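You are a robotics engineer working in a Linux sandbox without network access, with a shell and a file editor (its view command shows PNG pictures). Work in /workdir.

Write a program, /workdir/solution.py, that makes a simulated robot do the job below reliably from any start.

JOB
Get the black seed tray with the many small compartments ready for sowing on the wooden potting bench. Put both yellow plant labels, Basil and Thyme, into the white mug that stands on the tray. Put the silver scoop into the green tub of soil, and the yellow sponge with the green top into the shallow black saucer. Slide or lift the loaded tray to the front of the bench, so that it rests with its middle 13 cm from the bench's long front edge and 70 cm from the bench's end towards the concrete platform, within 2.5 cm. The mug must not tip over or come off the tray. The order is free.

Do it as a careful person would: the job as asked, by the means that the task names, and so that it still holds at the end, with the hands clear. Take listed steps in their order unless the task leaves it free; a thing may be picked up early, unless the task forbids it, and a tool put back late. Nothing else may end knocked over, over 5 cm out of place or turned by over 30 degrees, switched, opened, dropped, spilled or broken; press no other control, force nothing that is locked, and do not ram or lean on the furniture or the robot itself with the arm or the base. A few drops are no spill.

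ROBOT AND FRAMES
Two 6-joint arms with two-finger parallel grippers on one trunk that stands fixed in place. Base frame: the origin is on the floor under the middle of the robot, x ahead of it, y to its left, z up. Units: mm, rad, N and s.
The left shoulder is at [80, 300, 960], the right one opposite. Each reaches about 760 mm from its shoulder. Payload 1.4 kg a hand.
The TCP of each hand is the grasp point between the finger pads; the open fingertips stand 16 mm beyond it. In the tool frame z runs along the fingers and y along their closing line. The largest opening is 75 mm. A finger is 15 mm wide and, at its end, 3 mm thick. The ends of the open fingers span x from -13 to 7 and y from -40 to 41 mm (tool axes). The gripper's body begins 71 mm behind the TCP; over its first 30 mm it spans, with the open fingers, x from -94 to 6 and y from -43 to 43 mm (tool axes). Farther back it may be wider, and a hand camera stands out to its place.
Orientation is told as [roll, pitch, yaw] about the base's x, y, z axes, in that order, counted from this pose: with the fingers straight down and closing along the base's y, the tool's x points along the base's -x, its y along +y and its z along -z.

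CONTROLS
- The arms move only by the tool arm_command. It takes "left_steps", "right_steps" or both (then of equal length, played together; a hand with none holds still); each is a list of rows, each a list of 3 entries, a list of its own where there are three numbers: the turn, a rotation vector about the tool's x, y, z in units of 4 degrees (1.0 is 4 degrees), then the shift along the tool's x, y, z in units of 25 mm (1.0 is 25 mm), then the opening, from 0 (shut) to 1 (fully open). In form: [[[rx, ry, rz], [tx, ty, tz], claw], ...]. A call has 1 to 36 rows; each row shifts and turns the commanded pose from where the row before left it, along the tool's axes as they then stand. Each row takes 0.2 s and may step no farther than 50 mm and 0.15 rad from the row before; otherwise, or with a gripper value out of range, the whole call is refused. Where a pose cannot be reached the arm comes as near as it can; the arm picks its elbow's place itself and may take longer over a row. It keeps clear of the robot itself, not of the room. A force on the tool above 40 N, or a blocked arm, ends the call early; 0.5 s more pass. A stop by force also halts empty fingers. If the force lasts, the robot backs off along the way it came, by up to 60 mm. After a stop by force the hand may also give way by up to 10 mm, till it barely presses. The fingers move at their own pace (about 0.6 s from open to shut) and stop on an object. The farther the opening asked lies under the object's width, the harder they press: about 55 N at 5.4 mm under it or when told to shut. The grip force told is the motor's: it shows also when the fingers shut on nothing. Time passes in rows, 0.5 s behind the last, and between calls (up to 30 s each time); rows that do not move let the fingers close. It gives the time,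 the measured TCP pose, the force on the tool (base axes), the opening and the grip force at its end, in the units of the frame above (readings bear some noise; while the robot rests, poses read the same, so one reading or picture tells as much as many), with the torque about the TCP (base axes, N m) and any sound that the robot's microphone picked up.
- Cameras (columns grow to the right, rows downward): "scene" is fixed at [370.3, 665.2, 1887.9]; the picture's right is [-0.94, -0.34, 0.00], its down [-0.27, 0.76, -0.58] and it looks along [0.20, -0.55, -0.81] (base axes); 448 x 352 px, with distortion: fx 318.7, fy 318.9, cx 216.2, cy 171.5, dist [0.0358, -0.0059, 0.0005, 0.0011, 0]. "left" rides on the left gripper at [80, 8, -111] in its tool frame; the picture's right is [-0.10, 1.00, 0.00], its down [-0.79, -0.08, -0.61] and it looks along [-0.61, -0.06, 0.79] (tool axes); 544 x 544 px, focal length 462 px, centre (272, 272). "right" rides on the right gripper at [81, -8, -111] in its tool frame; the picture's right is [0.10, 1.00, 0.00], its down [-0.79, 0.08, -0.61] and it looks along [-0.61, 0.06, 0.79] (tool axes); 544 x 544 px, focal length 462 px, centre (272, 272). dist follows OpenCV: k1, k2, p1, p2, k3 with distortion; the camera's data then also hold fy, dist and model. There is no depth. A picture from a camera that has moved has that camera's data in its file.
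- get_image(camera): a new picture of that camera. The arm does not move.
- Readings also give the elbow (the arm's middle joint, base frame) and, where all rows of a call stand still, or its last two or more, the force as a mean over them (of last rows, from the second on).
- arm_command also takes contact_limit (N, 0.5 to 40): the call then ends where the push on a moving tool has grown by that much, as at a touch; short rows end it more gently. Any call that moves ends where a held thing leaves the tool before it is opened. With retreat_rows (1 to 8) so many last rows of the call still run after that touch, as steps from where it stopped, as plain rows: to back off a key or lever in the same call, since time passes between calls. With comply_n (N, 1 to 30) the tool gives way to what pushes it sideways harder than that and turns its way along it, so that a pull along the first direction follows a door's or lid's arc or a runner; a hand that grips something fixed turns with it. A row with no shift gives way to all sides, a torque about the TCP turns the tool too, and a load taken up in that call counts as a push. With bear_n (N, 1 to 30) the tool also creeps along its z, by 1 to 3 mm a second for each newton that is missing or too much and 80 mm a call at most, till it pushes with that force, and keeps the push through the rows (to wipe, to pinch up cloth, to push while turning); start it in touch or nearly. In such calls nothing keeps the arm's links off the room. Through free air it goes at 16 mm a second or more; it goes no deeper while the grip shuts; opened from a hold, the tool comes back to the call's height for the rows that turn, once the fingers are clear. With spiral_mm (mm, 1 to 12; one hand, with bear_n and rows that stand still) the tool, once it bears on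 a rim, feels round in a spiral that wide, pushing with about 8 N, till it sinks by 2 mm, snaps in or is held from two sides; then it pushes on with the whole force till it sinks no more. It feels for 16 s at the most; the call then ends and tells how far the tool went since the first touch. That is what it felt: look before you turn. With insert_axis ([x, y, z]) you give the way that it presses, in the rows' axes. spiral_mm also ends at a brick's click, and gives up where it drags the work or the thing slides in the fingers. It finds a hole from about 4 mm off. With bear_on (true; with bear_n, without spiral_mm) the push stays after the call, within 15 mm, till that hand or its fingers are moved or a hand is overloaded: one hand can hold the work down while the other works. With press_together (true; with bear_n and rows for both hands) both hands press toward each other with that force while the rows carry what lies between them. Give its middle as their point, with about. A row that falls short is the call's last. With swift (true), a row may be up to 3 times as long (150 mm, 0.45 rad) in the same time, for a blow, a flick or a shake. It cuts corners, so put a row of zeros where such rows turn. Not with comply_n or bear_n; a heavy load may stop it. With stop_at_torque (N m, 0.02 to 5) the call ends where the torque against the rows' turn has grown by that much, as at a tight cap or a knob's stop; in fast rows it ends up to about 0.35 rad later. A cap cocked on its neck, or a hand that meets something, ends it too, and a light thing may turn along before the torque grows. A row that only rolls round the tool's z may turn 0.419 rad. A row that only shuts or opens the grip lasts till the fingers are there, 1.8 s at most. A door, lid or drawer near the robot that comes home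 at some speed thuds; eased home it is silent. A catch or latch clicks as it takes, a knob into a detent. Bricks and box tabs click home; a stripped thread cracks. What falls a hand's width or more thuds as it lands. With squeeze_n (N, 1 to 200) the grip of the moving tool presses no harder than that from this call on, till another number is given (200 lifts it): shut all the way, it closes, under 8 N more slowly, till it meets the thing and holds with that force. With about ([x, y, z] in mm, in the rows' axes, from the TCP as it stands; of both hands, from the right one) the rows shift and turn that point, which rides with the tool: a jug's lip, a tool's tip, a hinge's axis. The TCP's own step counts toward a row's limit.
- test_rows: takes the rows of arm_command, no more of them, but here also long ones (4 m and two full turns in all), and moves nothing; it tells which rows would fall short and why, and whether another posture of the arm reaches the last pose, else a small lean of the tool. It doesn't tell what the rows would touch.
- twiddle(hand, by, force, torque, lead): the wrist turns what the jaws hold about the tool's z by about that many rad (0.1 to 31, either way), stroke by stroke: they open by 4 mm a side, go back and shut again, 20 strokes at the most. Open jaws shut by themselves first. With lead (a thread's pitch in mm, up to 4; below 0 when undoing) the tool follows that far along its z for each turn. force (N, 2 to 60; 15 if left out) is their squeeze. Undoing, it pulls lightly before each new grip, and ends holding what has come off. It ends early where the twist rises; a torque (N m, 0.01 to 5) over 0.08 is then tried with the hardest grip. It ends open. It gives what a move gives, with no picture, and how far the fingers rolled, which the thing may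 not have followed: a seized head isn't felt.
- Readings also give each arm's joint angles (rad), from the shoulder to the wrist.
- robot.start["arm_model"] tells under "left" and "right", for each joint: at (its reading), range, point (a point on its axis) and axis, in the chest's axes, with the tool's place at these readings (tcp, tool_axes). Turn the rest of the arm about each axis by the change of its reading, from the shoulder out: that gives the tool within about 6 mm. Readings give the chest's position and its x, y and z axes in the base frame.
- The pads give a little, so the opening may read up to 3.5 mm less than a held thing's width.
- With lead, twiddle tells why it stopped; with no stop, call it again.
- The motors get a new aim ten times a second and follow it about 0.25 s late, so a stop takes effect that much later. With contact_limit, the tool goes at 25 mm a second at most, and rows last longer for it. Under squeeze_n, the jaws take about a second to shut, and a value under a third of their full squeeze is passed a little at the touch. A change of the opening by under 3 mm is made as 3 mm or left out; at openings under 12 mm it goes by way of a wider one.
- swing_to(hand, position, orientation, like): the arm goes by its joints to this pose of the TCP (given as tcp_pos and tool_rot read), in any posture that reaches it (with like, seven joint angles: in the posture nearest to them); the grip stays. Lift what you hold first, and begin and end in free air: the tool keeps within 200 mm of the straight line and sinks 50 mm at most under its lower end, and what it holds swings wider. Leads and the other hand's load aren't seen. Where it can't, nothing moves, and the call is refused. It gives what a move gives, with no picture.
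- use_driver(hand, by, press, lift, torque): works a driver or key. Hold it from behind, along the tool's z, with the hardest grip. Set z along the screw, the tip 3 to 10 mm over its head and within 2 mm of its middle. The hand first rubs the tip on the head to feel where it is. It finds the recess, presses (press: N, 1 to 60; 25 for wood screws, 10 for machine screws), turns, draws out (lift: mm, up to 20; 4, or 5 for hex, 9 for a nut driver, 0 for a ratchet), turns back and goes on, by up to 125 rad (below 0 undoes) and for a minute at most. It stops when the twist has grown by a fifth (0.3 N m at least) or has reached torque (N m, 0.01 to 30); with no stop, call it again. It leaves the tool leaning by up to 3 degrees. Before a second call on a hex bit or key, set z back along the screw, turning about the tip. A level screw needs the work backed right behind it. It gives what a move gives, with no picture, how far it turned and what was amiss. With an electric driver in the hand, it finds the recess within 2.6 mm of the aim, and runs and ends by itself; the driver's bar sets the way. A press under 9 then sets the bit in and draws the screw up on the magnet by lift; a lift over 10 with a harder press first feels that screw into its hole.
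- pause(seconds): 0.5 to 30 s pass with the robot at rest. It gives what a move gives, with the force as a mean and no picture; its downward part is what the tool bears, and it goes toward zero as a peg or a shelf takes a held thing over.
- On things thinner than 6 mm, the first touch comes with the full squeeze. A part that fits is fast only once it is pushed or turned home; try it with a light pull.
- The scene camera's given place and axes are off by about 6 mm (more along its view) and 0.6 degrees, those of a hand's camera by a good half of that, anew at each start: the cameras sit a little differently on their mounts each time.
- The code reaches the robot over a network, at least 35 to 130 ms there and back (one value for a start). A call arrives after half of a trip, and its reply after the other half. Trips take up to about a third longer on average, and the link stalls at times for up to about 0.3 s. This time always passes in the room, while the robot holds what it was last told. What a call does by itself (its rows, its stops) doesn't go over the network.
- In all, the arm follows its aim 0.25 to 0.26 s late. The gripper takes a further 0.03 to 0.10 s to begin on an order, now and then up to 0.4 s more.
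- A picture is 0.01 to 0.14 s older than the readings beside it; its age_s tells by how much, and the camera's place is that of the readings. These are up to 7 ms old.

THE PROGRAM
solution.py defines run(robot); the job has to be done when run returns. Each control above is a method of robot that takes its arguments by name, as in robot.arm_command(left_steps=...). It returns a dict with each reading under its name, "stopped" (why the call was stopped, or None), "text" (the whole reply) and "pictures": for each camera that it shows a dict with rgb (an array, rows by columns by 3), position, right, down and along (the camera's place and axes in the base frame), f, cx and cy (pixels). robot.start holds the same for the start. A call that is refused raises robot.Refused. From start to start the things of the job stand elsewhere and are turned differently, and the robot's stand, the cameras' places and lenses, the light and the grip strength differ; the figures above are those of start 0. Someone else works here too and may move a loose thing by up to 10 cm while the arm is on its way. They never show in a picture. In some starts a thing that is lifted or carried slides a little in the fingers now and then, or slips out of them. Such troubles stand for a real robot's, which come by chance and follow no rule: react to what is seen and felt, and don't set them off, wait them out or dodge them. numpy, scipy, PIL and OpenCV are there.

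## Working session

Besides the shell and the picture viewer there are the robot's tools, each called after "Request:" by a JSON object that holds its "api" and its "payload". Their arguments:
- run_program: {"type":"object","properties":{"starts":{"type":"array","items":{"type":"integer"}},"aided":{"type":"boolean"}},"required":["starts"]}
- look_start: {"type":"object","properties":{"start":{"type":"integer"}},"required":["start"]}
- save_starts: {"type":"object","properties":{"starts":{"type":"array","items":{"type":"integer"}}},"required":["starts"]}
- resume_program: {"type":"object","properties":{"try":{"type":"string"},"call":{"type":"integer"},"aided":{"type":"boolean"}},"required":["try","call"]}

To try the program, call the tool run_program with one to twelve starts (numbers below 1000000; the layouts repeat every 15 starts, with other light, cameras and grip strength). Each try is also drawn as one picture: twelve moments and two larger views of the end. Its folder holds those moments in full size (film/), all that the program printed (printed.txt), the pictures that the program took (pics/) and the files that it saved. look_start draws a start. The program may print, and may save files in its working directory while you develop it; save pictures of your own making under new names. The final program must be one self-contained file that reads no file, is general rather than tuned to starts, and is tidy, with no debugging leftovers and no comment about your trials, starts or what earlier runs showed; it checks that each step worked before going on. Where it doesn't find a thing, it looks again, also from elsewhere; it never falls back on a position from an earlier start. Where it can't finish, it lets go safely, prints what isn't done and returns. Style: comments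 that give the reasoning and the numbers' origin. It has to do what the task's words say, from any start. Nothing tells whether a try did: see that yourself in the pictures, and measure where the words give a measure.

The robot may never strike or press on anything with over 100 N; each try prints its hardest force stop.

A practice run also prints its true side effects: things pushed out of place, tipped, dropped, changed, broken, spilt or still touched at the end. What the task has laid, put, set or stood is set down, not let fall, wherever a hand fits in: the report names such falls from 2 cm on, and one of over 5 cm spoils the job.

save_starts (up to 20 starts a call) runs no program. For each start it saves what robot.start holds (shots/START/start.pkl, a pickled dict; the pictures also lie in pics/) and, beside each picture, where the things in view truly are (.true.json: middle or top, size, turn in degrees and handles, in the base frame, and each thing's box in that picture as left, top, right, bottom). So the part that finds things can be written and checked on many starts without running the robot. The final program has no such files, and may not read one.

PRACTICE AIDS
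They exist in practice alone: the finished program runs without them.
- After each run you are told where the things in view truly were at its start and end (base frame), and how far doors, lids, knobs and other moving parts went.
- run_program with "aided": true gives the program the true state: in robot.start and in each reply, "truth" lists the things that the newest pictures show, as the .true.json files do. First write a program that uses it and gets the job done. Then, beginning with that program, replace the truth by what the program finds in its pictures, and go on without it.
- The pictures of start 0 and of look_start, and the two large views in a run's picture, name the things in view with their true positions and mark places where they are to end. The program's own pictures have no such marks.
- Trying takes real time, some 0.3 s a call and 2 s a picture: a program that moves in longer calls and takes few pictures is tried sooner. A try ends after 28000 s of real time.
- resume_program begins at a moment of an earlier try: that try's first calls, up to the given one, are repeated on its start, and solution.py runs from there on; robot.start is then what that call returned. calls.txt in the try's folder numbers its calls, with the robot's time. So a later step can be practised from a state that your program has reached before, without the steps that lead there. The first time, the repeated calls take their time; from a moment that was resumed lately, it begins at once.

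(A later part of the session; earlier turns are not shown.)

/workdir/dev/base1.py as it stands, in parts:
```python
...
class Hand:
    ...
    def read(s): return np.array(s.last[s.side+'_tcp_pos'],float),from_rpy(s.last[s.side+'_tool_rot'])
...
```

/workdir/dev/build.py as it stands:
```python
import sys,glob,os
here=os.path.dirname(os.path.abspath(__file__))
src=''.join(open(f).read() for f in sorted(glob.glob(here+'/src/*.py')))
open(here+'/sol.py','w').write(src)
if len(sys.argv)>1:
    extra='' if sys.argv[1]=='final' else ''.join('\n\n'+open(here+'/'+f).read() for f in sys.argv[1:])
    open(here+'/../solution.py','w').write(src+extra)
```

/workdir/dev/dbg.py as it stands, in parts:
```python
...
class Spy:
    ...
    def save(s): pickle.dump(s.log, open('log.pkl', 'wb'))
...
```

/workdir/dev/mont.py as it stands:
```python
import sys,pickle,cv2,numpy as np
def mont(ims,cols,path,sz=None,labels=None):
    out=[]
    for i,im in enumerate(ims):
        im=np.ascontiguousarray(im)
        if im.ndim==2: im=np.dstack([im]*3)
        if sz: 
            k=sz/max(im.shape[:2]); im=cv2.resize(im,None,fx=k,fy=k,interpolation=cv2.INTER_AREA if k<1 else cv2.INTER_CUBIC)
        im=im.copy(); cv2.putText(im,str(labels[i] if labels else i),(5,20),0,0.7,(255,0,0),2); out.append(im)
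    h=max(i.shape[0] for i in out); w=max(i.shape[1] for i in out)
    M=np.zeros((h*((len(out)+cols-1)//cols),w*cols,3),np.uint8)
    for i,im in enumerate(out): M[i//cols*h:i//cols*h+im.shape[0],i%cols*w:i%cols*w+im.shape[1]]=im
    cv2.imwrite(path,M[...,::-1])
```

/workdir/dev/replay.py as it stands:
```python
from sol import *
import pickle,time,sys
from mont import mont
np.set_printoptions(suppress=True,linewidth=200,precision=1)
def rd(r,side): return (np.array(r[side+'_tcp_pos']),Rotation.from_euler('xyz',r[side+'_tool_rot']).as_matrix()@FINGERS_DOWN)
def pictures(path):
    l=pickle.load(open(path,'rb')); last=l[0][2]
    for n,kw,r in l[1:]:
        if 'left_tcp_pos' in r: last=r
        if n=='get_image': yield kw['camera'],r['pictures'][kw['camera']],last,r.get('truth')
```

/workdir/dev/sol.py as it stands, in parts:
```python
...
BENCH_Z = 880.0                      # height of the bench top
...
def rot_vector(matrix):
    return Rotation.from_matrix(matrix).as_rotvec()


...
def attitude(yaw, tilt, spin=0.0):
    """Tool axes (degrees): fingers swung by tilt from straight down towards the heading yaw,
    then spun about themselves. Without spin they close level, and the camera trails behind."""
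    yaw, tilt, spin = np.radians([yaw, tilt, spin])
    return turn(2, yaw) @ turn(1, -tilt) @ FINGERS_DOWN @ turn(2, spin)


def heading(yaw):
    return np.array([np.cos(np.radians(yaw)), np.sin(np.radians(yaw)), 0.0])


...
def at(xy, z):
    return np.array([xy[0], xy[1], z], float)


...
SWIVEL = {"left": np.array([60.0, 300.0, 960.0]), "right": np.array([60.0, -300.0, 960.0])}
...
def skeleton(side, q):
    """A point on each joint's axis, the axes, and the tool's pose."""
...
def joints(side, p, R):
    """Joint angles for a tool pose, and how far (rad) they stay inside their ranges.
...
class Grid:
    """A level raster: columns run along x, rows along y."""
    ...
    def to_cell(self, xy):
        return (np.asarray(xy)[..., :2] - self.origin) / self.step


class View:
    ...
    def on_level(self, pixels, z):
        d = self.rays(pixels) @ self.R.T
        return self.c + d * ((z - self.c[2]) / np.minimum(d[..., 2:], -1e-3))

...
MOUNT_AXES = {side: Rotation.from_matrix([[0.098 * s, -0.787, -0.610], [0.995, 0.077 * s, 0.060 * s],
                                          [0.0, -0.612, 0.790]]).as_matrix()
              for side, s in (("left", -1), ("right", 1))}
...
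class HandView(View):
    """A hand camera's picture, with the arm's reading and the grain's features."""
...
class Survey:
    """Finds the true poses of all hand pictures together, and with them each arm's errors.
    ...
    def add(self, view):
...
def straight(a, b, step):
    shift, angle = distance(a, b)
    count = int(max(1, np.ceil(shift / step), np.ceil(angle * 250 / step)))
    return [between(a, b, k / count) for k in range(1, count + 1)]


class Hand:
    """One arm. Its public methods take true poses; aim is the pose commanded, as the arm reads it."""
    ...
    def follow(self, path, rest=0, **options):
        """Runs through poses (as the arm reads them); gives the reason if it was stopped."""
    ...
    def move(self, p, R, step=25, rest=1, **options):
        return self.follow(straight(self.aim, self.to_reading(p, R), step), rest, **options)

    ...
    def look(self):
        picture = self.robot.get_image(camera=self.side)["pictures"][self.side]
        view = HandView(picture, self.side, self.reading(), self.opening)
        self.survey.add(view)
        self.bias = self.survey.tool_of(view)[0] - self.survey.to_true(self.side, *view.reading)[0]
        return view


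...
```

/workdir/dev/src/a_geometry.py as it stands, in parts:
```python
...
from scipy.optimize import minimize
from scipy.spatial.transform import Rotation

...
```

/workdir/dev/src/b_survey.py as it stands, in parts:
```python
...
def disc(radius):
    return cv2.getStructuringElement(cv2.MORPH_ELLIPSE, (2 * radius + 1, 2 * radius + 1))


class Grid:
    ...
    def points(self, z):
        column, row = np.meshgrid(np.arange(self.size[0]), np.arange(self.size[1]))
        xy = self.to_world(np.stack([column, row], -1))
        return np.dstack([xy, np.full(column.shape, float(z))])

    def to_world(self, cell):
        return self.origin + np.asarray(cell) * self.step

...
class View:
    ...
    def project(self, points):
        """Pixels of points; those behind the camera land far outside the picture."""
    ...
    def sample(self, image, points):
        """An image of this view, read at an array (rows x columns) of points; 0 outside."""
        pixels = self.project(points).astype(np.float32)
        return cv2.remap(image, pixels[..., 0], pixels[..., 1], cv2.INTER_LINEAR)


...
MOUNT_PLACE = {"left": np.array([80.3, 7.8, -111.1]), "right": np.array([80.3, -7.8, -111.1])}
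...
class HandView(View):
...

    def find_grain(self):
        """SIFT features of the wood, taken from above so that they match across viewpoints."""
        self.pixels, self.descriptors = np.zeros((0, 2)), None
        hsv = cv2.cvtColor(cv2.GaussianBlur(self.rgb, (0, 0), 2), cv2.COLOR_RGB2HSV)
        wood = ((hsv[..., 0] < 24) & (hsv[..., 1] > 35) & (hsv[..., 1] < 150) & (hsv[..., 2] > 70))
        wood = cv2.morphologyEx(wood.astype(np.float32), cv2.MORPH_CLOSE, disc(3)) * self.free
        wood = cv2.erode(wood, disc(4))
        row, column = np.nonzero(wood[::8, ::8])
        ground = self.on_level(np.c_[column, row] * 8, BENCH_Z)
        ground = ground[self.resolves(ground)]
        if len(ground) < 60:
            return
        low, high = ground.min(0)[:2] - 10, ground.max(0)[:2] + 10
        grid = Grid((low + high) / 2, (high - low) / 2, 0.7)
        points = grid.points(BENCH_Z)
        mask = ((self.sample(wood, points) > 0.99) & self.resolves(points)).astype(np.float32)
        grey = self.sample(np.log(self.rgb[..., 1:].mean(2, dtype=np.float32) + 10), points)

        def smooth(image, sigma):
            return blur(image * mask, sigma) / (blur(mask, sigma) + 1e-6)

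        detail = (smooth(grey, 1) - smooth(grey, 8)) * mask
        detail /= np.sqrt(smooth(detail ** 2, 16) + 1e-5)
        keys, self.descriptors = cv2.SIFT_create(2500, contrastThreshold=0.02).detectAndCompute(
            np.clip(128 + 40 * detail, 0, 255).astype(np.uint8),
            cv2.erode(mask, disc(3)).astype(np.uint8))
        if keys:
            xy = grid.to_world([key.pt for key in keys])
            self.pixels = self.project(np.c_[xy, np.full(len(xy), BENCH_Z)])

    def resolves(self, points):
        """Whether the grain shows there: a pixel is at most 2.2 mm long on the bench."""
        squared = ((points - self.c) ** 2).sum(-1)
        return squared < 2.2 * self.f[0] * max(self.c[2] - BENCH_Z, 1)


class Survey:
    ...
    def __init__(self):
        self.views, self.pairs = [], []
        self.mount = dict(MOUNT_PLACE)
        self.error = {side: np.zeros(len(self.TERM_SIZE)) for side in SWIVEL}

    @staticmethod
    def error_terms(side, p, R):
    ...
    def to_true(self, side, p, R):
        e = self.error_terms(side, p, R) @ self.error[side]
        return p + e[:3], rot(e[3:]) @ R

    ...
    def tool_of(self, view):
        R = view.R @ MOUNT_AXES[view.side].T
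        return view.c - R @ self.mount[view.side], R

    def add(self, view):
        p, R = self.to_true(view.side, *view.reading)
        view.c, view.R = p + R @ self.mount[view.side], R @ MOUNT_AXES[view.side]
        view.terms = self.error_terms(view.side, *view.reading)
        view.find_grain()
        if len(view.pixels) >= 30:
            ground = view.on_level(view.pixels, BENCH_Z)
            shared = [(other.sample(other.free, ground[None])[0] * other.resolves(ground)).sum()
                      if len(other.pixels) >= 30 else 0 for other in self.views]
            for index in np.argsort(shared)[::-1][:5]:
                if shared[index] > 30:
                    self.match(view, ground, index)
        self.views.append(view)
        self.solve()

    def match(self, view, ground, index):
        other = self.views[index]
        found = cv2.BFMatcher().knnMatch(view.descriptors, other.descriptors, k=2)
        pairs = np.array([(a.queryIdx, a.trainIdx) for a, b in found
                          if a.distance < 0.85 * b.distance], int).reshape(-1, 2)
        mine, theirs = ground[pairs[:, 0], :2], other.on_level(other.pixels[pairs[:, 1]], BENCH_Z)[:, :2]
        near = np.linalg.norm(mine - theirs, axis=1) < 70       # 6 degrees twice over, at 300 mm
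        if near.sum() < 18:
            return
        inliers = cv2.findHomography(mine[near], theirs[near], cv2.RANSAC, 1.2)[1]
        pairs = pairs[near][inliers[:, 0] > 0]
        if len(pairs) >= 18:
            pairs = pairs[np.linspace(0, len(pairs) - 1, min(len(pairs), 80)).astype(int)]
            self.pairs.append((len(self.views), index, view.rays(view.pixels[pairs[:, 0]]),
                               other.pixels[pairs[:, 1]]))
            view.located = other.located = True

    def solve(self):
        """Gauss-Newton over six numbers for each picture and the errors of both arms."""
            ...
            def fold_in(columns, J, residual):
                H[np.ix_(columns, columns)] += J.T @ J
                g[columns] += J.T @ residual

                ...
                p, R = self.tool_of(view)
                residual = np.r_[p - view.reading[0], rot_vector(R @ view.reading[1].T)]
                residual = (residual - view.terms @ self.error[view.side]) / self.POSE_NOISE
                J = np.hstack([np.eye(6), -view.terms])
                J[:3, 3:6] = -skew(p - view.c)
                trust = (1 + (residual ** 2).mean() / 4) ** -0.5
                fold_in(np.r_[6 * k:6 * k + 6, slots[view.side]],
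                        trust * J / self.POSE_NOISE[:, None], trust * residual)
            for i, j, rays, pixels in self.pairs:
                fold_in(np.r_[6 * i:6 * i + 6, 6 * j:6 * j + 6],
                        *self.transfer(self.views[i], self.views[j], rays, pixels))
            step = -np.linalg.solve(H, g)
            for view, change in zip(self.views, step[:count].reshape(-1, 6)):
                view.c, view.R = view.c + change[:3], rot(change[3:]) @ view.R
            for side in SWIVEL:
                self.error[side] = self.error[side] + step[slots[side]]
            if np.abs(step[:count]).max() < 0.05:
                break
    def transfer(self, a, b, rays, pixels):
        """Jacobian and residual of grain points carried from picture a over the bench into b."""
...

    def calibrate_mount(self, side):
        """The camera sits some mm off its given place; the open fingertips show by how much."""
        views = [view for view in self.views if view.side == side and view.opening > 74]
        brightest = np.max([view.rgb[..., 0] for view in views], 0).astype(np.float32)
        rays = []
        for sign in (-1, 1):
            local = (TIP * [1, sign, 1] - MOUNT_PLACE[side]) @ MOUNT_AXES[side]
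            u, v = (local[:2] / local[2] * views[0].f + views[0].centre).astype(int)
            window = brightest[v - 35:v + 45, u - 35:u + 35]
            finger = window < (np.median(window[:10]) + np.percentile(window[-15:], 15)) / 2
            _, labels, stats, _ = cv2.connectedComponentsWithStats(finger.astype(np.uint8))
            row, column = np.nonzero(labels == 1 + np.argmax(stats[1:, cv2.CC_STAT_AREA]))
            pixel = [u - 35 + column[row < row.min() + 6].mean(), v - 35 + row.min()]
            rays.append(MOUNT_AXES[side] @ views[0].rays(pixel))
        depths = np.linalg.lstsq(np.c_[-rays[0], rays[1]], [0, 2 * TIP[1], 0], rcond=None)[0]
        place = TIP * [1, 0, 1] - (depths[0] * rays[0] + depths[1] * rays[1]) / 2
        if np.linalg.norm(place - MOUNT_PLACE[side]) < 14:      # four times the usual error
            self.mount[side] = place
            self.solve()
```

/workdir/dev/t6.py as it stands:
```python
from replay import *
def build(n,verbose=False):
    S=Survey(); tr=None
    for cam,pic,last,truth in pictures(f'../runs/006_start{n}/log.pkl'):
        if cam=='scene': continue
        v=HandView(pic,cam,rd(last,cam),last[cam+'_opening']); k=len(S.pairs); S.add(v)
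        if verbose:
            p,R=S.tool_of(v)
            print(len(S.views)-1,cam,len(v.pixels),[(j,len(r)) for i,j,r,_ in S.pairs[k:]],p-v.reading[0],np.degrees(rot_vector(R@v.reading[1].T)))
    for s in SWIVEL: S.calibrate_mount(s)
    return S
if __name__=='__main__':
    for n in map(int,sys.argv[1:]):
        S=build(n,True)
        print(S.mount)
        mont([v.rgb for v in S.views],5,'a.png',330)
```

View /workdir/dev/a.png

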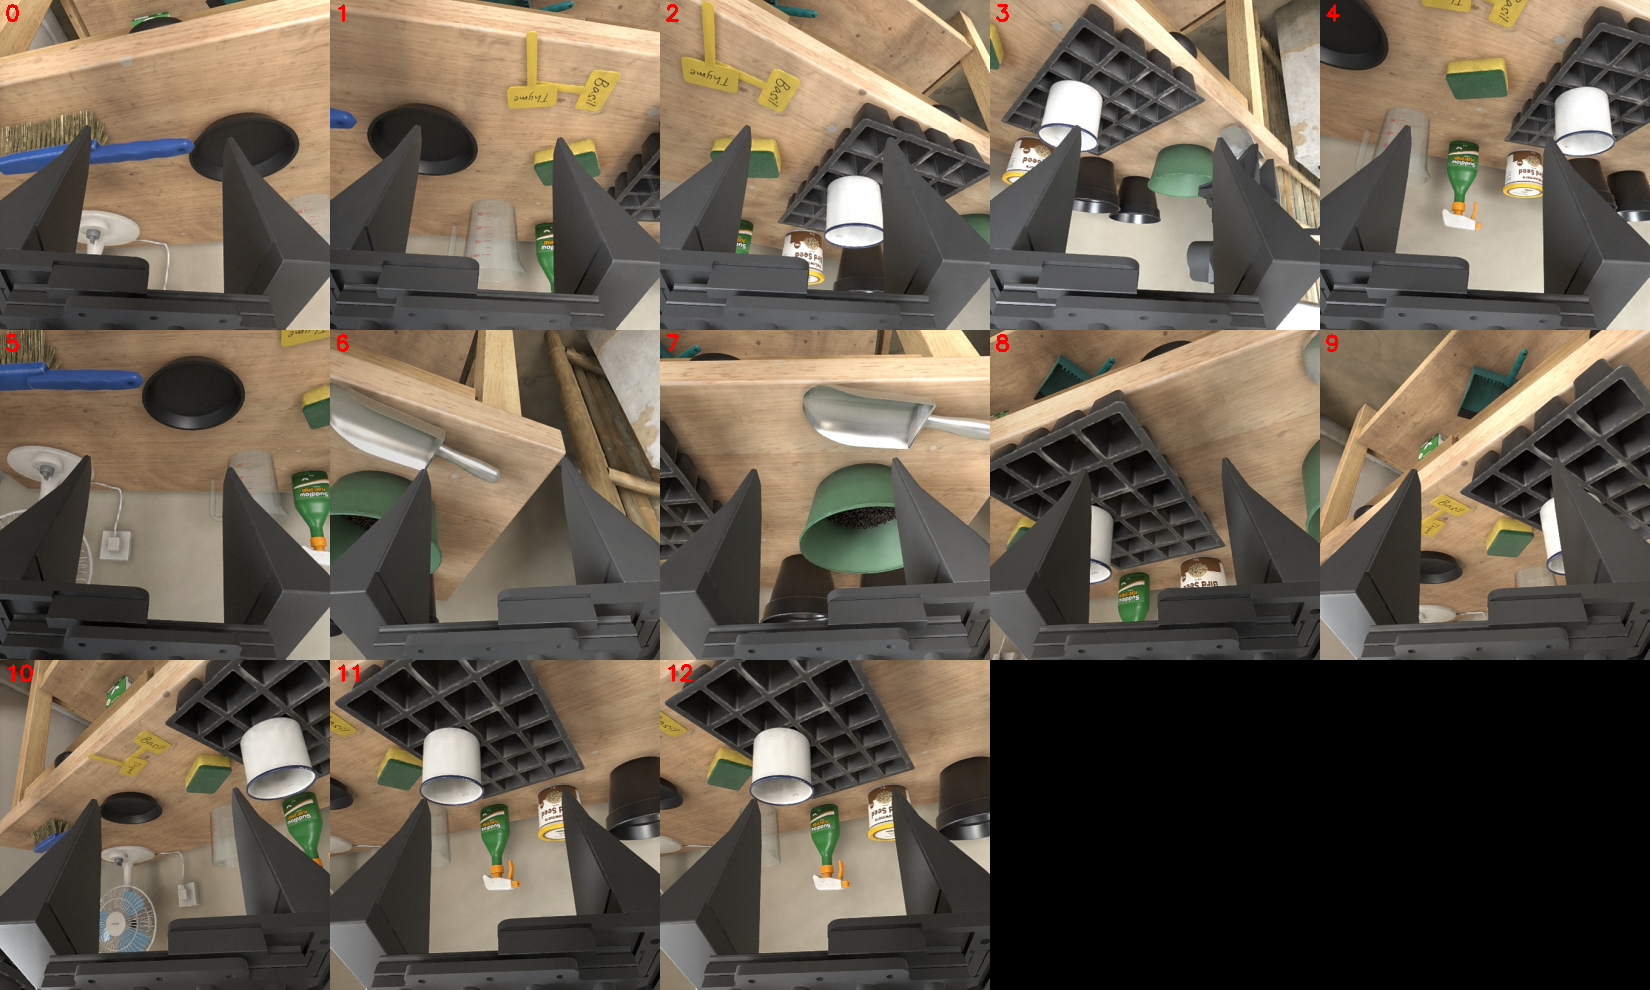

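```bash
cd /workdir/dev && cat > t7.py <<'E'
from replay import *
n=int(sys.argv[1])
S=Survey()
for cam,pic,last,truth in pictures(f'../runs/006_start{n}/log.pkl'):
    if cam=='scene': continue
    v=HandView(pic,cam,rd(last,cam),last[cam+'_opening']); k=len(S.pairs); S.add(v)
    if len(S.views)>=10:
        print('after',len(S.views)-1)
        for i,j,rays,pix in S.pairs:
            a,b=S.views[i],S.views[j]
            d=rays@a.R.T; g=a.c+d*((BENCH_Z-a.c[2])/d[:,2:]); h=b.on_level(pix,BENCH_Z)
            e=np.linalg.norm(g-h,axis=1)
            if i>=7: print('  ',i,j,len(e),'med %.2f max %.1f'%(np.median(e),e.max()),g[:,:2].min(0),g[:,:2].max(0))
E
python3 t7.py 4
```

```text
after 9
   7 6 74 med 0.38 max 1.5 [447.6 362.6] [638.7 604.4]
   8 7 80 med 0.35 max 1.5 [452.9 180.4] [675.8 337.9]
   9 2 31 med 0.42 max 1.2 [ 461.9 -113.6] [571.  -30.7]
   9 8 80 med 43.94 max 45.7 [344.4 -14.6] [390.6 131.2]
after 10
   7 6 74 med 0.50 max 2.3 [439.5 361. ] [634.7 607.7]
   8 7 80 med 0.44 max 1.6 [445.9 170.5] [677.1 335.3]
   9 2 31 med 0.49 max 1.7 [ 463.4 -109. ] [574.5 -23.4]
   9 8 80 med 16.62 max 21.7 [343.2  -7. ] [391.  143.5]
   10 9 80 med 36.22 max 42.4 [ 327.8 -257. ] [409.9 -37. ]
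   10 2 80 med 0.45 max 2.0 [ 459.2 -197.6] [581.  -20.4]
   10 1 39 med 0.40 max 1.4 [ 465.8 -185.1] [577.6 -58.8]
   10 4 33 med 0.35 max 0.9 [ 500.8 -157. ] [595.3 -77.8]
after 11
   7 6 74 med 0.44 max 1.2 [428.8 355.9] [627.2 609.7]
   8 7 80 med 0.38 max 1.4 [436.1 163.8] [668.2 330.5]
   9 2 31 med 0.81 max 2.1 [ 462.8 -100.3] [575.7 -13.3]
   9 8 80 med 0.39 max 1.3 [338.7   2.1] [386.5 156.1]
   10 9 80 med 35.74 max 41.1 [ 327.  -250.2] [408.4 -28.2]
   10 2 80 med 0.46 max 2.0 [ 458.1 -189.3] [581.4 -10.9]
   10 1 39 med 0.38 max 1.4 [ 465.5 -176.4] [578.  -49.2]
   10 4 33 med 0.39 max 0.9 [ 500.5 -147.4] [595.9 -67.9]
   11 7 35 med 1.74 max 7.0 [591.  262.1] [679.7 306.7]
   11 8 41 med 3.49 max 18.6 [557.5 188.9] [687.4 307.4]
   11 10 22 med 0.90 max 7.4 [ 459.4 -118. ] [594.2 -13.2]
after 12
   7 6 74 med 0.55 max 1.6 [438.5 352.9] [631.3 595.7]
   8 7 80 med 0.51 max 2.0 [443.3 161.5] [673.2 326.5]
   9 2 31 med 3.06 max 8.0 [ 463.3 -121.1] [571.3 -23.8]
   9 8 80 med 0.54 max 1.6 [340.1  -8.4] [390.1 155.5]
   10 9 80 med 25.86 max 33.9 [ 328.  -257.7] [410.3 -41.1]
   10 2 80 med 0.44 max 1.9 [ 458.9 -200.7] [578.6 -25.5]
   10 1 39 med 0.39 max 1.3 [ 464.6 -188.7] [575.2 -63.7]
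   10 4 33 med 0.40 max 1.0 [ 499.4 -161.8] [592.7 -83.2]
   11 7 35 med 1.62 max 5.7 [598.1 255. ] [684.2 300.4]
   11 8 41 med 2.12 max 16.1 [563.  182.4] [691.4 302.2]
   11 10 22 med 0.86 max 3.6 [ 459.5 -132.6] [591.9 -27.6]
   12 7 49 med 1.96 max 15.2 [562.6 181.8] [690.  300.8]
   12 11 80 med 0.39 max 1.4 [459.4 -58.2] [735.  310.7]
   12 8 46 med 3.10 max 16.6 [555.3 180.6] [688.7 300.8]
   12 9 23 med 2.00 max 8.8 [ 464.3 -129.8] [591.5 -34.3]
   12 10 32 med 0.80 max 2.8 [ 455.6 -140.4] [602.  -24.8]
```

```bash
cd /workdir/dev && python3 - <<'E'
import re
s=open('src/b_survey.py').read()
s=s.replace('''    def find_grain(self):
        """SIFT features of the wood, taken from above so that they match across viewpoints."""''','''    def find_grain(self, front):
        """SIFT features of the wood, taken from above so that they match across viewpoints.
        Wood that shows before x = front may be the bench's apron or shelf, and is left out."""''')
s=s.replace("ground = ground[self.resolves(ground)]","ground = ground[self.resolves(ground) & (ground[:, 0] > front)]")
s=s.replace("mask = ((self.sample(wood, points) > 0.99) & self.resolves(points)).astype(np.float32)","mask = (self.sample(wood, points) > 0.99) & self.resolves(points) & (points[..., 0] > front)\n        mask = mask.astype(np.float32)")
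s=s.replace("view.find_grain()","view.find_grain(self.front)")
s=s.replace("        self.mount = dict(MOUNT_PLACE)\n","        self.mount = dict(MOUNT_PLACE)\n        self.front = 500.0               # till the bench's front edge is known\n        self.anchors = []\n")
s=s.replace('''        self.views.append(view)
        self.solve()
''','''        self.views.append(view)
        self.solve()
        while self.pairs:            # a pair that no poses can reconcile was matched wrongly
            misfit = [np.median(np.abs(self.transfer(self.views[i], self.views[j], *points)[1]))
                      for i, j, *points in self.pairs]
            if max(misfit) < 0.55:
                break
            del self.pairs[int(np.argmax(misfit))]
            self.solve()
''')
s=s.replace('''            for i, j, rays, pixels in self.pairs:
                fold_in(''','''            for k, place in enumerate(self.anchors):
                fold_in(np.r_[6 * k:6 * k + 2], np.eye(2), self.views[k].c[:2] - place)
            for i, j, rays, pixels in self.pairs:
                fold_in(''')
s=s.replace('''    def calibrate_mount(self, side):''','''    def anchor(self):
        """Keeps the frame from drifting along the bench as more pictures come in."""
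        self.anchors = [view.c[:2].copy() for view in self.views]

    def calibrate_mount(self, side):''')
open('src/b_survey.py','w').write(s)
E
python3 build.py; cat > t7.py <<'E'
from t6 import *
for n in [1,2,3,4,5,6,7,9,10,12,13,14]:
    t=time.time(); S=build(n)
    mis=[np.median(np.abs(S.transfer(S.views[i],S.views[j],*p)[1])) for i,j,*p in S.pairs]
    cross=[(i,int(j),len(r)) for i,j,r,_ in S.pairs if S.views[i].side!=S.views[j].side]
    res=np.array([np.r_[S.tool_of(v)[0]-S.to_true(v.side,*v.reading)[0],np.degrees(rot_vector(S.tool_of(v)[1]@S.to_true(v.side,*v.reading)[1].T))] for v in S.views])
    print(n,'%.1fs'%(time.time()-t),len(S.pairs),'mis %.2f %.2f'%(np.median(mis),max(mis)),cross,np.abs(res).max(0),[i for i,v in enumerate(S.views) if not v.located],S.mount['left'],S.mount['right'])
    pickle.dump(S,open(f'S{n}.pkl','wb'))
E
python3 t7.py
```

```text
1 2.1s 27 mis 0.16 0.23 [(9, 2, 36), (9, 1, 19), (10, 2, 44), (10, 1, 29)] [0.7 1.2 0.6 0.2 0.1 0.2] [] [  80.     9.1 -109.7] [  77.6   -6.1 -109.1]
2 2.5s 19 mis 0.20 0.30 [] [0.3 0.7 0.3 0.3 0.2 0.2] [] [  80.5    9.6 -110.6] [  77.9   -6.8 -106.2]
3 2.1s 26 mis 0.18 0.33 [(9, 2, 21), (9, 4, 21), (10, 2, 44), (10, 4, 37), (10, 3, 24)] [0.4 1.2 0.4 0.2 0.1 0.3] [] [  83.8    7.3 -118.2] [  77.4   -9.3 -106.1]
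4 1.9s 20 mis 0.17 0.26 [] [0.3 1.2 0.7 0.2 0.1 0.2] [9, 10] [  86.     8.5 -118.4] [  84.8   -4.8 -118. ]
5 2.2s 21 mis 0.21 0.27 [(10, 4, 33), (10, 3, 30)] [0.6 0.9 1.  0.2 0.1 0.3] [] [  79.3    9.9 -113. ] [  79.7   -7.7 -109.1]
6 2.7s 30 mis 0.15 0.23 [] [0.2 0.7 0.5 0.2 0.1 0.1] [3] [  80.8    6.2 -109.7] [  79.2   -2.9 -111.6]
7 1.9s 22 mis 0.20 0.31 [] [0.5 1.2 0.8 0.2 0.1 0.3] [3] [  78.1    7.  -108.4] [  81.2  -10.9 -110.5]
9 2.3s 30 mis 0.21 0.29 [(9, 2, 29), (9, 4, 26), (9, 3, 30), (10, 2, 25), (10, 4, 36), (10, 3, 27)] [0.5 1.8 0.6 0.3 0.2 0.2] [] [  78.8    5.6 -111.4] [  79.1   -5.7 -110.7]
10 1.8s 27 mis 0.19 0.29 [(9, 4, 20), (9, 3, 30), (10, 4, 47), (10, 3, 58), (10, 2, 39), (10, 1, 19)] [0.5 0.8 0.8 0.3 0.1 0.2] [] [  78.4   10.2 -108.5] [  84.7   -9.5 -114.5]
12 2.6s 14 mis 0.17 0.27 [] [0.5 0.6 0.7 0.4 0.2 0.2] [6, 8, 9, 10, 11] [  80.6    9.  -107.6] [  82.3   -9.4 -117.7]
13 2.3s 29 mis 0.22 0.34 [(9, 4, 31), (9, 3, 22), (10, 4, 46), (10, 2, 29), (10, 3, 32), (10, 1, 18), (11, 2, 21), (11, 4, 23)] [0.7 2.  0.9 0.2 0.2 0.4] [] [  81.4   11.3 -112.5] [  83.9  -12.5 -112.3]
14 2.1s 16 mis 0.20 0.31 [] [0.5 1.1 0.4 0.2 0.1 0.2] [8, 9, 10] [  80.3    6.  -114.1] [  80.4   -4.6 -111.8]
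```

```bash
cd /workdir/dev && cat > cov.py <<'E'
from replay import *
def fake(side,p,R):
    c=p+R@MOUNT_PLACE[side]; A=R@MOUNT_AXES[side]
    return HandView(dict(rgb=np.zeros((544,544,3),np.uint8),position=c,right=A[:,0],down=A[:,1],along=A[:,2],f=461.9,cx=272,cy=272),side,(p,R),75)
def show(plan,path):
    G=Grid((600,50),(300,750),4); P=G.points(880); ims=[]; lab=[]
    for side,az,r,z,t,sp in plan:
        p=at(SWIVEL[side]+r*heading(az),z); R=attitude(az,t,sp); v=fake(side,p,R)
        px=((P-v.c)**2).sum(-1)/(v.f[0]*(v.c[2]-880))
        m=v.sample(v.free,P)
        im=np.zeros(m.shape+(3,),np.uint8); im[(m>0.5)&(px<2.2)]=(90,90,90); im[(m>0.5)&(px<1.5)]=(160,160,160); im[(m>0.5)&(px<1.0)]=(255,255,255)
        for (x0,y0,x1,y1) in ((450,-700,900,620),(441,-39,771,181)): cv2.rectangle(im,tuple(map(int,G.to_cell([x0,y0]))),tuple(map(int,G.to_cell([x1,y1]))),(0,200,0),1)
        for xy,rr in (((683,428),98),((658,-400),78),((623,-177),40),((500,-200),40),((495,390),30)): cv2.circle(im,tuple(map(int,G.to_cell(xy))),rr//4,(255,0,255),1)
        ims.append(im[::-1]); lab.append('%s%d %d'%(side[0],az,sp)); print(side,az,r,z,t,sp,'slack %.2f'%joints(side,p,R)[1],p,v.c)
    mont(ims,10,path,None,lab)
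if __name__=='__main__':
    plan=[('right',az,400,1080,27,0) for az in (-20,3,26)]+[('right',az,450,1090,35,100) for az in (35,18,1)]+[('right',az,450,1090,35,-100) for az in (-25,-8,9,26)]
    plan+=[('left',az,400,1080,27,0) for az in (32,8,-16)]+[('left',az,450,1090,35,100) for az in (-48,-30,-10,10)]+[('left',az,450,1090,35,-100) for az in (-15,5,25)]
    show(plan,'a.png')
E
python3 cov.py
```

```text
right -20 400 1080 27 0 slack 0.26 [ 435.9 -436.8 1080. ] [ 318.6 -402.4 1142.5]
right 3 400 1080 27 0 slack 0.26 [ 459.5 -279.1 1080. ] [ 338.  -293.2 1142.5]
right 26 400 1080 27 0 slack 0.26 [ 419.5 -124.7 1080. ] [ 313.3 -185.1 1142.5]
right 35 450 1090 35 100 slack 0.42 [ 428.6  -41.9 1090. ] [ 334.5   -9.6 1184.6]
right 18 450 1090 35 100 slack 0.42 [ 488.  -160.9 1090. ] [ 407.4 -102.6 1184.6]
right 1 450 1090 35 100 slack 0.42 [ 509.9 -292.1 1090. ] [ 449.9 -212.7 1184.6]
right -25 450 1090 35 -100 slack 0.42 [ 467.8 -490.2 1090. ] [ 393.3 -541.2 1193.4]
right -8 450 1090 35 -100 slack 0.42 [ 505.6 -362.6 1090. ] [ 449.2 -433.2 1193.4]
right 9 450 1090 35 -100 slack 0.42 [ 504.5 -229.6 1090. ] [ 471.2 -313.6 1193.4]
right 26 450 1090 35 -100 slack 0.42 [ 464.5 -102.7 1090. ] [ 457.2 -192.8 1193.4]
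left 32 400 1080 27 0 slack 0.26 [ 399.2  512.  1080. ] [ 291.6  453.9 1142.5]
left 8 400 1080 27 0 slack 0.26 [ 456.1  355.7 1080. ] [ 334.2  346.4 1142.5]
left -16 400 1080 27 0 slack 0.26 [ 444.5  189.7 1080. ] [ 329.4  230.9 1142.5]
left -48 450 1090 35 100 slack 0.42 [ 361.1  -34.4 1090. ] [ 388.1   51.8 1193.4]
left -30 450 1090 35 100 slack 0.42 [ 449.7   75.  1090. ] [ 448.7  165.3 1193.4]
left -10 450 1090 35 100 slack 0.42 [ 503.2  221.9 1090. ] [ 471.3  306.4 1193.4]
left 10 450 1090 35 100 slack 0.42 [ 503.2  378.1 1090. ] [ 444.4  446.7 1193.4]
left -15 450 1090 35 -100 slack 0.42 [ 494.7  183.5 1090. ] [ 417.3  121.  1184.6]
left 5 450 1090 35 -100 slack 0.42 [ 508.3  339.2 1090. ] [ 456.9  254.  1184.6]
left 25 450 1090 35 -100 slack 0.42 [ 467.8  490.2 1090. ] [ 448.7  392.5 1184.6]
```

View /workdir/dev/a.png

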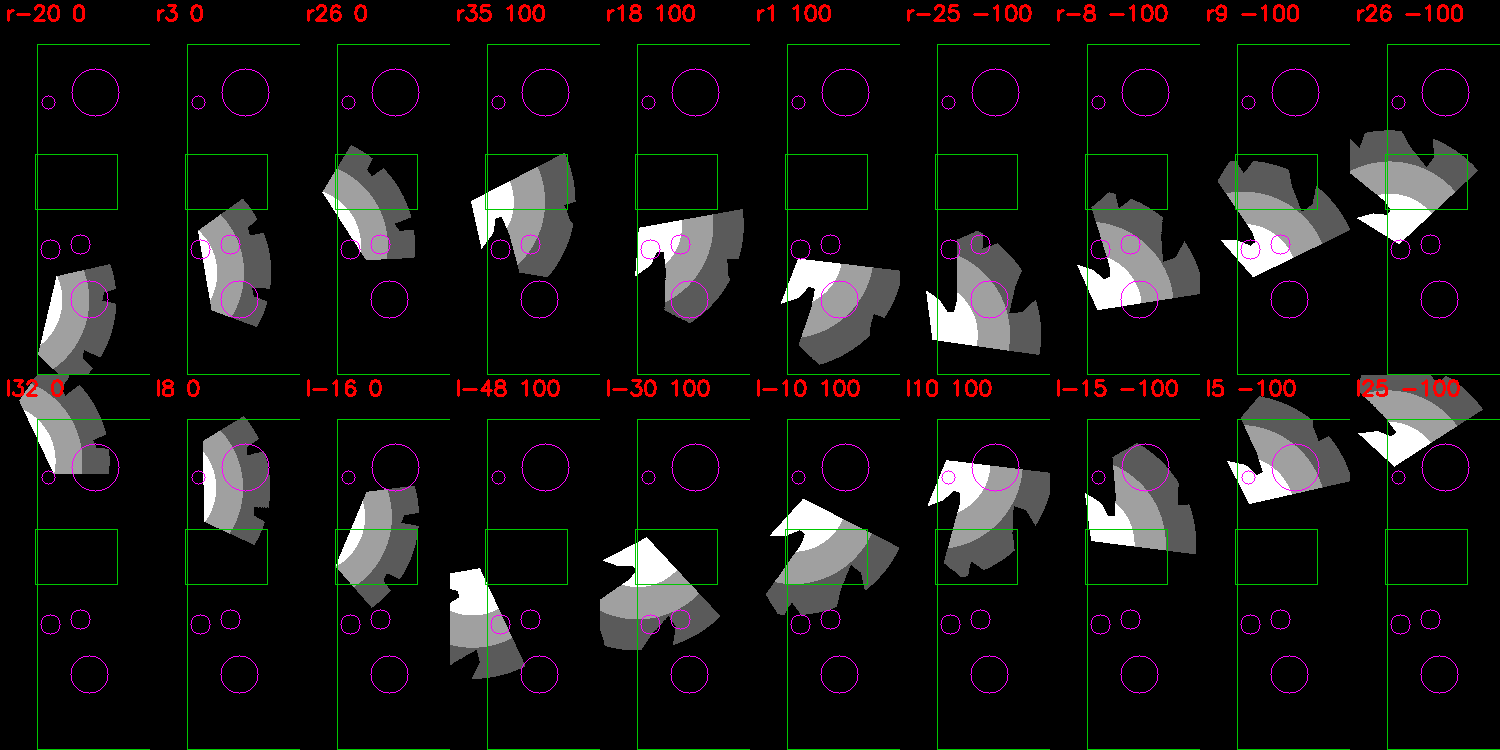

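```bash
cd /workdir/dev && python3 - <<'E'
s=open('src/b_survey.py').read()
old=s[s.index("        keys, self.descriptors = cv2.SIFT_create"):s.index("    def resolves")]
new='''        image = np.clip(128 + 40 * detail, 0, 255).astype(np.uint8)
        sift = cv2.SIFT_create(3000, contrastThreshold=0.02)
        found = sift.detect(image, cv2.erode(mask, disc(3)).astype(np.uint8))
        keys = list({key.pt: key for key in found}.values())
        for key in keys:
            key.angle = 0.0          # all pictures are turned alike, so the features need not be
        if keys:
            keys, self.descriptors = sift.compute(image, keys)
            xy = grid.to_world([key.pt for key in keys])
            self.pixels = self.project(np.c_[xy, np.full(len(xy), BENCH_Z)])

'''
s=s.replace(old,new)
old=s[s.index("        found = cv2.BFMatcher()"):s.index("        if len(pairs) >= 18:")]
new='''        theirs = other.on_level(other.pixels, BENCH_Z)
        near = cdist(ground, theirs) < 70                       # 6 degrees twice over, at 300 mm
        found = cv2.BFMatcher().knnMatch(view.descriptors, other.descriptors, 2, near.astype(np.uint8))
        pairs = np.array([(best[0].queryIdx, best[0].trainIdx) for best in found
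                          if len(best) == 2 and best[0].distance < 0.8 * best[1].distance], int)
        if len(pairs) < 18:
            return
        inliers = cv2.findHomography(ground[pairs[:, 0], :2], theirs[pairs[:, 1], :2], cv2.RANSAC, 1.2)[1]
        pairs = pairs[inliers[:, 0] > 0]
'''
s=s.replace(old,new)
open('src/b_survey.py','w').write(s)
s=open('src/a_geometry.py').read()
s=s.replace("from scipy.spatial.transform","from scipy.spatial.distance import cdist\nfrom scipy.spatial.transform")
open('src/a_geometry.py','w').write(s)
E
python3 build.py; python3 t7.py
```

```text
1 2.1s 31 mis 0.17 0.23 [(9, 2, 48), (9, 1, 30), (9, 4, 24), (10, 2, 65), (10, 4, 30), (10, 1, 49), (11, 4, 18)] [0.6 1.  0.7 0.3 0.2 0.3] [] [  80.     9.1 -109.7] [  77.6   -6.1 -109.1]
2 2.4s 25 mis 0.20 0.28 [(9, 4, 20), (10, 4, 28), (10, 2, 22)] [0.6 0.8 0.5 0.3 0.2 0.2] [] [  80.5    9.6 -110.6] [  77.9   -6.8 -106.2]
3 2.0s 32 mis 0.19 0.31 [(9, 2, 34), (9, 4, 28), (9, 3, 20), (10, 2, 55), (10, 4, 62), (10, 3, 34), (11, 4, 22)] [0.5 1.3 0.6 0.3 0.2 0.3] [] [  83.8    7.3 -118.2] [  77.4   -9.3 -106.1]
4 1.8s 23 mis 0.19 0.25 [(11, 4, 19), (12, 4, 18), (12, 2, 19)] [0.6 1.1 1.  0.2 0.1 0.2] [9, 10] [  86.     8.5 -118.4] [  84.8   -4.8 -118. ]
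5 2.1s 26 mis 0.22 0.30 [(9, 4, 21), (9, 3, 19), (10, 4, 47), (10, 3, 31), (11, 4, 24)] [0.5 0.9 1.  0.3 0.1 0.3] [] [  79.3    9.9 -113. ] [  79.7   -7.7 -109.1]
6 2.6s 30 mis 0.16 0.22 [] [0.3 0.9 0.2 0.2 0.1 0.1] [3] [  80.8    6.2 -109.7] [  79.2   -2.9 -111.6]
7 1.9s 23 mis 0.20 0.31 [] [0.4 0.9 1.  0.2 0.1 0.2] [3] [  78.1    7.  -108.4] [  81.2  -10.9 -110.5]
9 2.2s 32 mis 0.21 0.29 [(9, 2, 47), (9, 4, 53), (9, 3, 44), (9, 1, 34), (10, 2, 44), (10, 4, 55), (10, 3, 34), (10, 1, 31)] [0.4 1.4 0.8 0.3 0.2 0.2] [] [  78.8    5.6 -111.4] [  79.1   -5.7 -110.7]
10 1.9s 29 mis 0.20 0.33 [(9, 4, 32), (9, 3, 38), (9, 2, 23), (9, 1, 18), (10, 4, 65), (10, 3, 73), (10, 2, 53), (10, 1, 26)] [0.5 0.9 1.2 0.3 0.1 0.2] [] [  78.4   10.2 -108.5] [  84.7   -9.5 -114.5]
12 2.6s 19 mis 0.20 0.34 [] [0.4 1.  0.6 0.4 0.2 0.2] [9, 10] [  80.6    9.  -107.6] [  82.3   -9.4 -117.7]
13 2.3s 32 mis 0.20 0.32 [(9, 4, 50), (9, 2, 44), (9, 3, 34), (9, 1, 28), (10, 4, 80), (10, 2, 61), (10, 3, 44), (10, 1, 35), (11, 2, 36), (11, 4, 47)] [0.5 1.4 0.7 0.2 0.1 0.2] [] [  81.4   11.3 -112.5] [  83.9  -12.5 -112.3]
14 2.2s 19 mis 0.20 0.32 [] [0.4 1.1 0.6 0.2 0.1 0.2] [9, 10] [  80.3    6.  -114.1] [  80.4   -4.6 -111.8]
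```

```bash
cd /workdir/dev && python3 - <<'E'
import cov
from cov import *
def show(plan,path):
    G=Grid((600,50),(300,750),4); P=G.points(880); ims=[]; lab=[]
    for side,x,y,z,yaw,t,sp in plan:
        p=np.array([x,y,z],float); R=attitude(yaw,t,sp); v=fake(side,p,R)
        px=((P-v.c)**2).sum(-1)/(v.f[0]*(v.c[2]-880))
        m=v.sample(v.free,P)
        im=np.zeros(m.shape+(3,),np.uint8); im[(m>0.5)&(px<2.2)]=(90,90,90); im[(m>0.5)&(px<1.5)]=(160,160,160); im[(m>0.5)&(px<1.0)]=(255,255,255)
        for (x0,y0,x1,y1) in ((450,-700,900,620),(441,-39,771,181)): cv2.rectangle(im,tuple(map(int,G.to_cell([x0,y0]))),tuple(map(int,G.to_cell([x1,y1]))),(0,200,0),1)
        for xy,rr in (((683,428),98),((658,-400),78),((623,-177),40),((500,-200),40),((495,390),30)): cv2.circle(im,tuple(map(int,G.to_cell(xy))),rr//4,(255,0,255),1)
        ims.append(im[::-1]); lab.append('%s%d %d'%(side[0],y,sp)); q,sl=joints(side,p,R); print(side,x,y,z,yaw,t,sp,'slack %.2f'%sl,np.degrees(q),v.c)
    mont(ims,11,path,None,lab)
T=[(380,510,1075,32,22,0),(430,350,1075,8,22,0),(420,180,1075,-16,22,0),(400,30,1075,-25,26,0),(410,-80,1070,-30,34,30),(430,-50,1080,-43,40,100),(490,130,1090,-22,35,100),(510,330,1090,4,35,100),(470,500,1090,26,35,90),(500,400,1090,13,35,-100),(500,210,1090,-12,35,-100)]
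plan=[('left',)+t for t in T]+[('right',x,-y,z,-a,t,-s) for x,y,z,a,t,s in T]
show(plan,'a.png')
E
```

```text
left 380 510 1075 32 22 0 slack 0.16 [33.4 18.5 60.8 78.6  0.5  1.3] [ 277.4  455.1 1147.9]
left 430 350 1075 8 22 0 slack 0.18 [ 7.7 16.  64.2 77.8 -0.1 -0.3] [ 314.   341.6 1147.9]
left 420 180 1075 -16 22 0 slack 0.17 [-18.6  17.7  62.   78.3  -1.   -2.4] [ 310.6  219.5 1147.9]
left 400 30 1075 -25 26 0 slack 0.15 [-39.6  29.1  46.1  79.5  -6.3 -13.1] [ 293.7   88.2 1139.7]
left 410 -80 1070 -30 34 30 slack -0.21 [-52.2  50.8  13.8  83.5 -12.2  11.3] [ 332.5   18.9 1125.4]
left 430 -50 1080 -43 40 100 slack 0.40 [-49.8  18.7  73.8  47.7  -4.3  94.8] [ 442.9   44.3 1179. ]
left 490 130 1090 -22 35 100 slack 0.40 [-28.3  12.4  76.4  56.3  -3.6  94.8] [ 476.5  219.3 1193.4]
left 510 330 1090 4 35 100 slack 0.42 [-3.3 10.  79.4 55.9 -4.2 94. ] [ 458.7  404.3 1193.4]
left 470 500 1090 26 35 90 slack 0.53 [19.  12.9 74.8 57.5 -4.  84.3] [ 383.3  547.  1185.5]
left 500 400 1090 13 35 -100 slack 0.41 [ 19.8   9.9  79.5  55.8   3.9 -94.4] [ 461.   308.4 1184.6]
left 500 210 1090 -12 35 -100 slack 0.42 [ -4.3   9.6  79.8  55.8   4.4 -93.7] [ 426.   143.5 1184.6]
right 380 -510 1075 -32 22 0 slack 0.16 [-33.4  18.5  60.8  78.6  -0.5  -1.3] [ 277.4 -455.1 1147.9]
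right 430 -350 1075 -8 22 0 slack 0.18 [-7.7 16.  64.2 77.8  0.1  0.3] [ 314.  -341.6 1147.9]
right 420 -180 1075 16 22 0 slack 0.17 [18.6 17.7 62.  78.3  1.   2.4] [ 310.6 -219.5 1147.9]
right 400 -30 1075 25 26 0 slack 0.15 [39.6 29.1 46.1 79.5  6.3 13.1] [ 293.7  -88.2 1139.7]
right 410 80 1070 30 34 -30 slack -0.21 [ 52.2  50.8  13.8  83.5  12.2 -11.3] [ 332.5  -18.9 1125.4]
right 430 50 1080 43 40 -100 slack 0.40 [ 49.8  18.7  73.8  47.7   4.3 -94.8] [ 442.9  -44.3 1179. ]
right 490 -130 1090 22 35 -100 slack 0.40 [ 28.3  12.4  76.4  56.3   3.6 -94.8] [ 476.5 -219.3 1193.4]
right 510 -330 1090 -4 35 -100 slack 0.42 [  3.3  10.   79.4  55.9   4.2 -94. ] [ 458.7 -404.3 1193.4]
right 470 -500 1090 -26 35 -90 slack 0.53 [-19.   12.9  74.8  57.5   4.  -84.3] [ 383.3 -547.  1185.5]
right 500 -400 1090 -13 35 100 slack 0.41 [-19.8   9.9  79.5  55.8  -3.9  94.4] [ 461.  -308.4 1184.6]
right 500 -210 1090 12 35 100 slack 0.42 [ 4.3  9.6 79.8 55.8 -4.4 93.7] [ 426.  -143.5 1184.6]
```

View /workdir/dev/a.png

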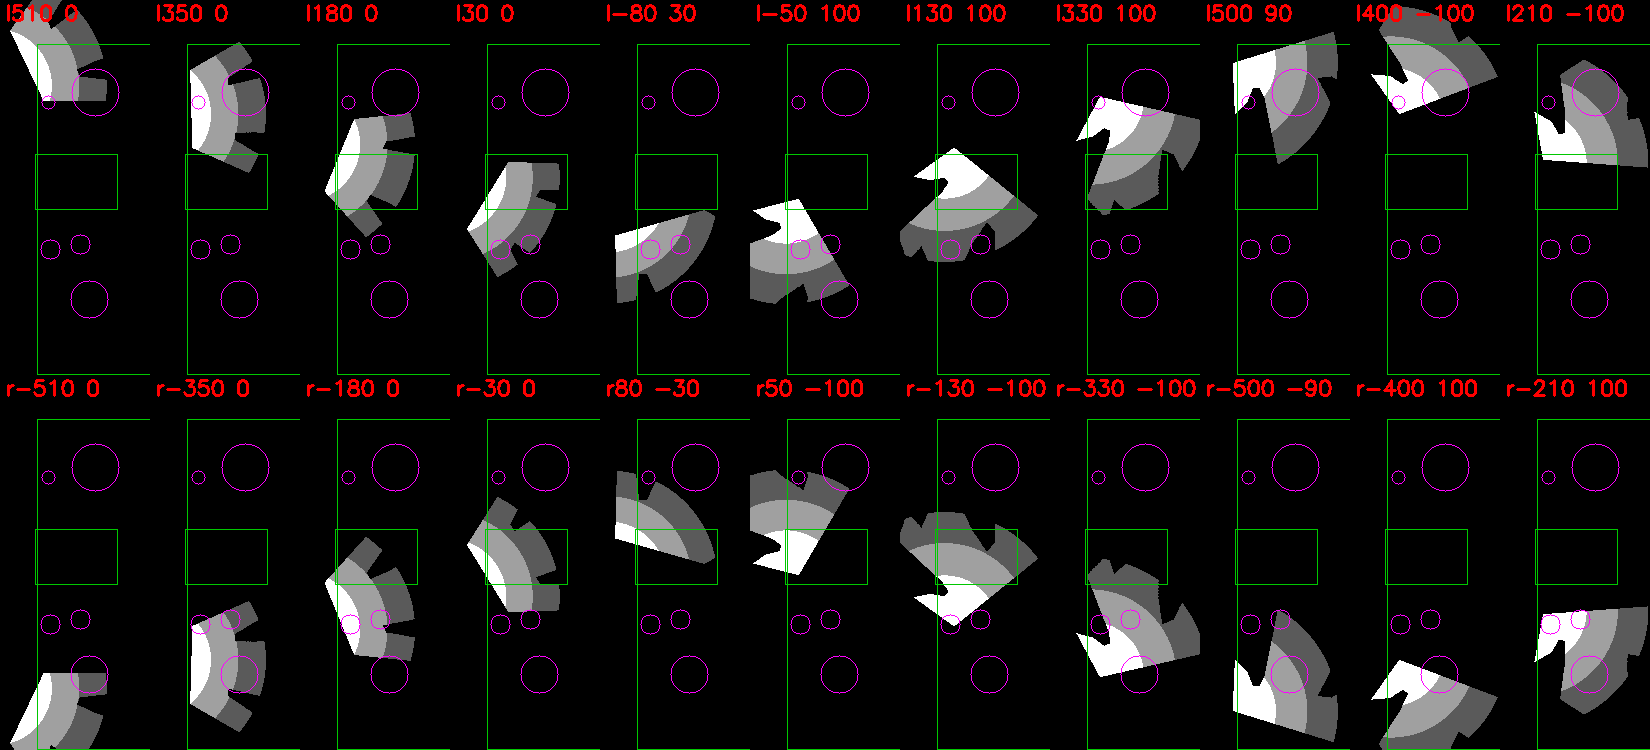

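```bash
cd /workdir/dev && python3 - <<'E'
from sol import *
for T in [(420,-80,1060,-42,42,20),(420,-80,1060,-42,44,30),(410,-70,1060,-40,42,30),(330,400,1060,20,18,0)]:
    print(T,joints('left',np.array(T[:3],float),attitude(*T[3:])))
E
cat > exp.py <<'E'
def run(robot):
    spy = Spy(robot)
    try: main(spy)
    finally: spy.save()
SWEEP=[(380,510,1075,32,22,0),(430,350,1075,8,22,0),(420,180,1075,-16,22,0),(400,30,1075,-25,26,0),(420,-80,1060,-42,42,20),(430,-50,1080,-43,40,100),(490,130,1090,-22,35,100),(510,330,1090,4,35,100),(470,500,1090,26,35,90),(500,400,1090,13,35,-100),(500,210,1090,-12,35,-100)]
def rmove(h,p,R):
    q0, _ = joints(h.side, *h.aim); q1, sl = joints(h.side, np.array(p, float), R)
    assert sl>0
    n = int(np.abs(q1 - q0).max() / 0.05) + 1
    path = []; last = h.aim
    for k in range(1, n + 1):
        x = skeleton(h.side, q0 + (q1 - q0) * k / n)[2]; path += straight(last, x, 35); last = x
    r=h.follow(path, 1)
    if r: print('STOP',r)
def sweep(robot):
    S = Survey(); L = Hand(robot, 'left', S); R = Hand(robot, 'right', S)
    for h,s in ((R,-1),(L,1)):
        h.move(np.array([400, 300*s, 990.]), attitude(0, 0)); rmove(h,(330,400*s,1060),attitude(20*s,18))
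    for h,s in ((R,-1),(L,1)):
        for x,y,z,a,t,sp in SWEEP:
            rmove(h,(x,y*s,z),attitude(a*s,t,sp*s)); h.look()
        rmove(h,(330,400*s,1060),attitude(20*s,18))
        S.calibrate_mount(h.side)
    S.anchor()
    return S,L,R
def main(robot):
    sweep(robot)
E
python3 build.py dbg.py exp.py
```

```text
(420, -80, 1060, -42, 42, 20) (array([-0.86064984,  0.54375619,  0.94149478,  0.92736153, -0.08526049,
        0.25400124]), 0.6086384653369175)
(420, -80, 1060, -42, 44, 30) (array([-0.87862528,  0.48853018,  1.0549715 ,  0.8354595 , -0.10094771,
        0.41851453]), 0.7005404982723147)
(410, -70, 1060, -40, 42, 30) (array([-0.8863083 ,  0.46725066,  1.06665996,  0.88349162, -0.12550212,
        0.38301549]), 0.6525083831499754)
(330, 400, 1060, 20, 18, 0) (array([ 0.35489958, -0.01576141,  1.51079858,  1.33240122,  0.00180271,
        0.00554822]), 0.20359877908670043)
```

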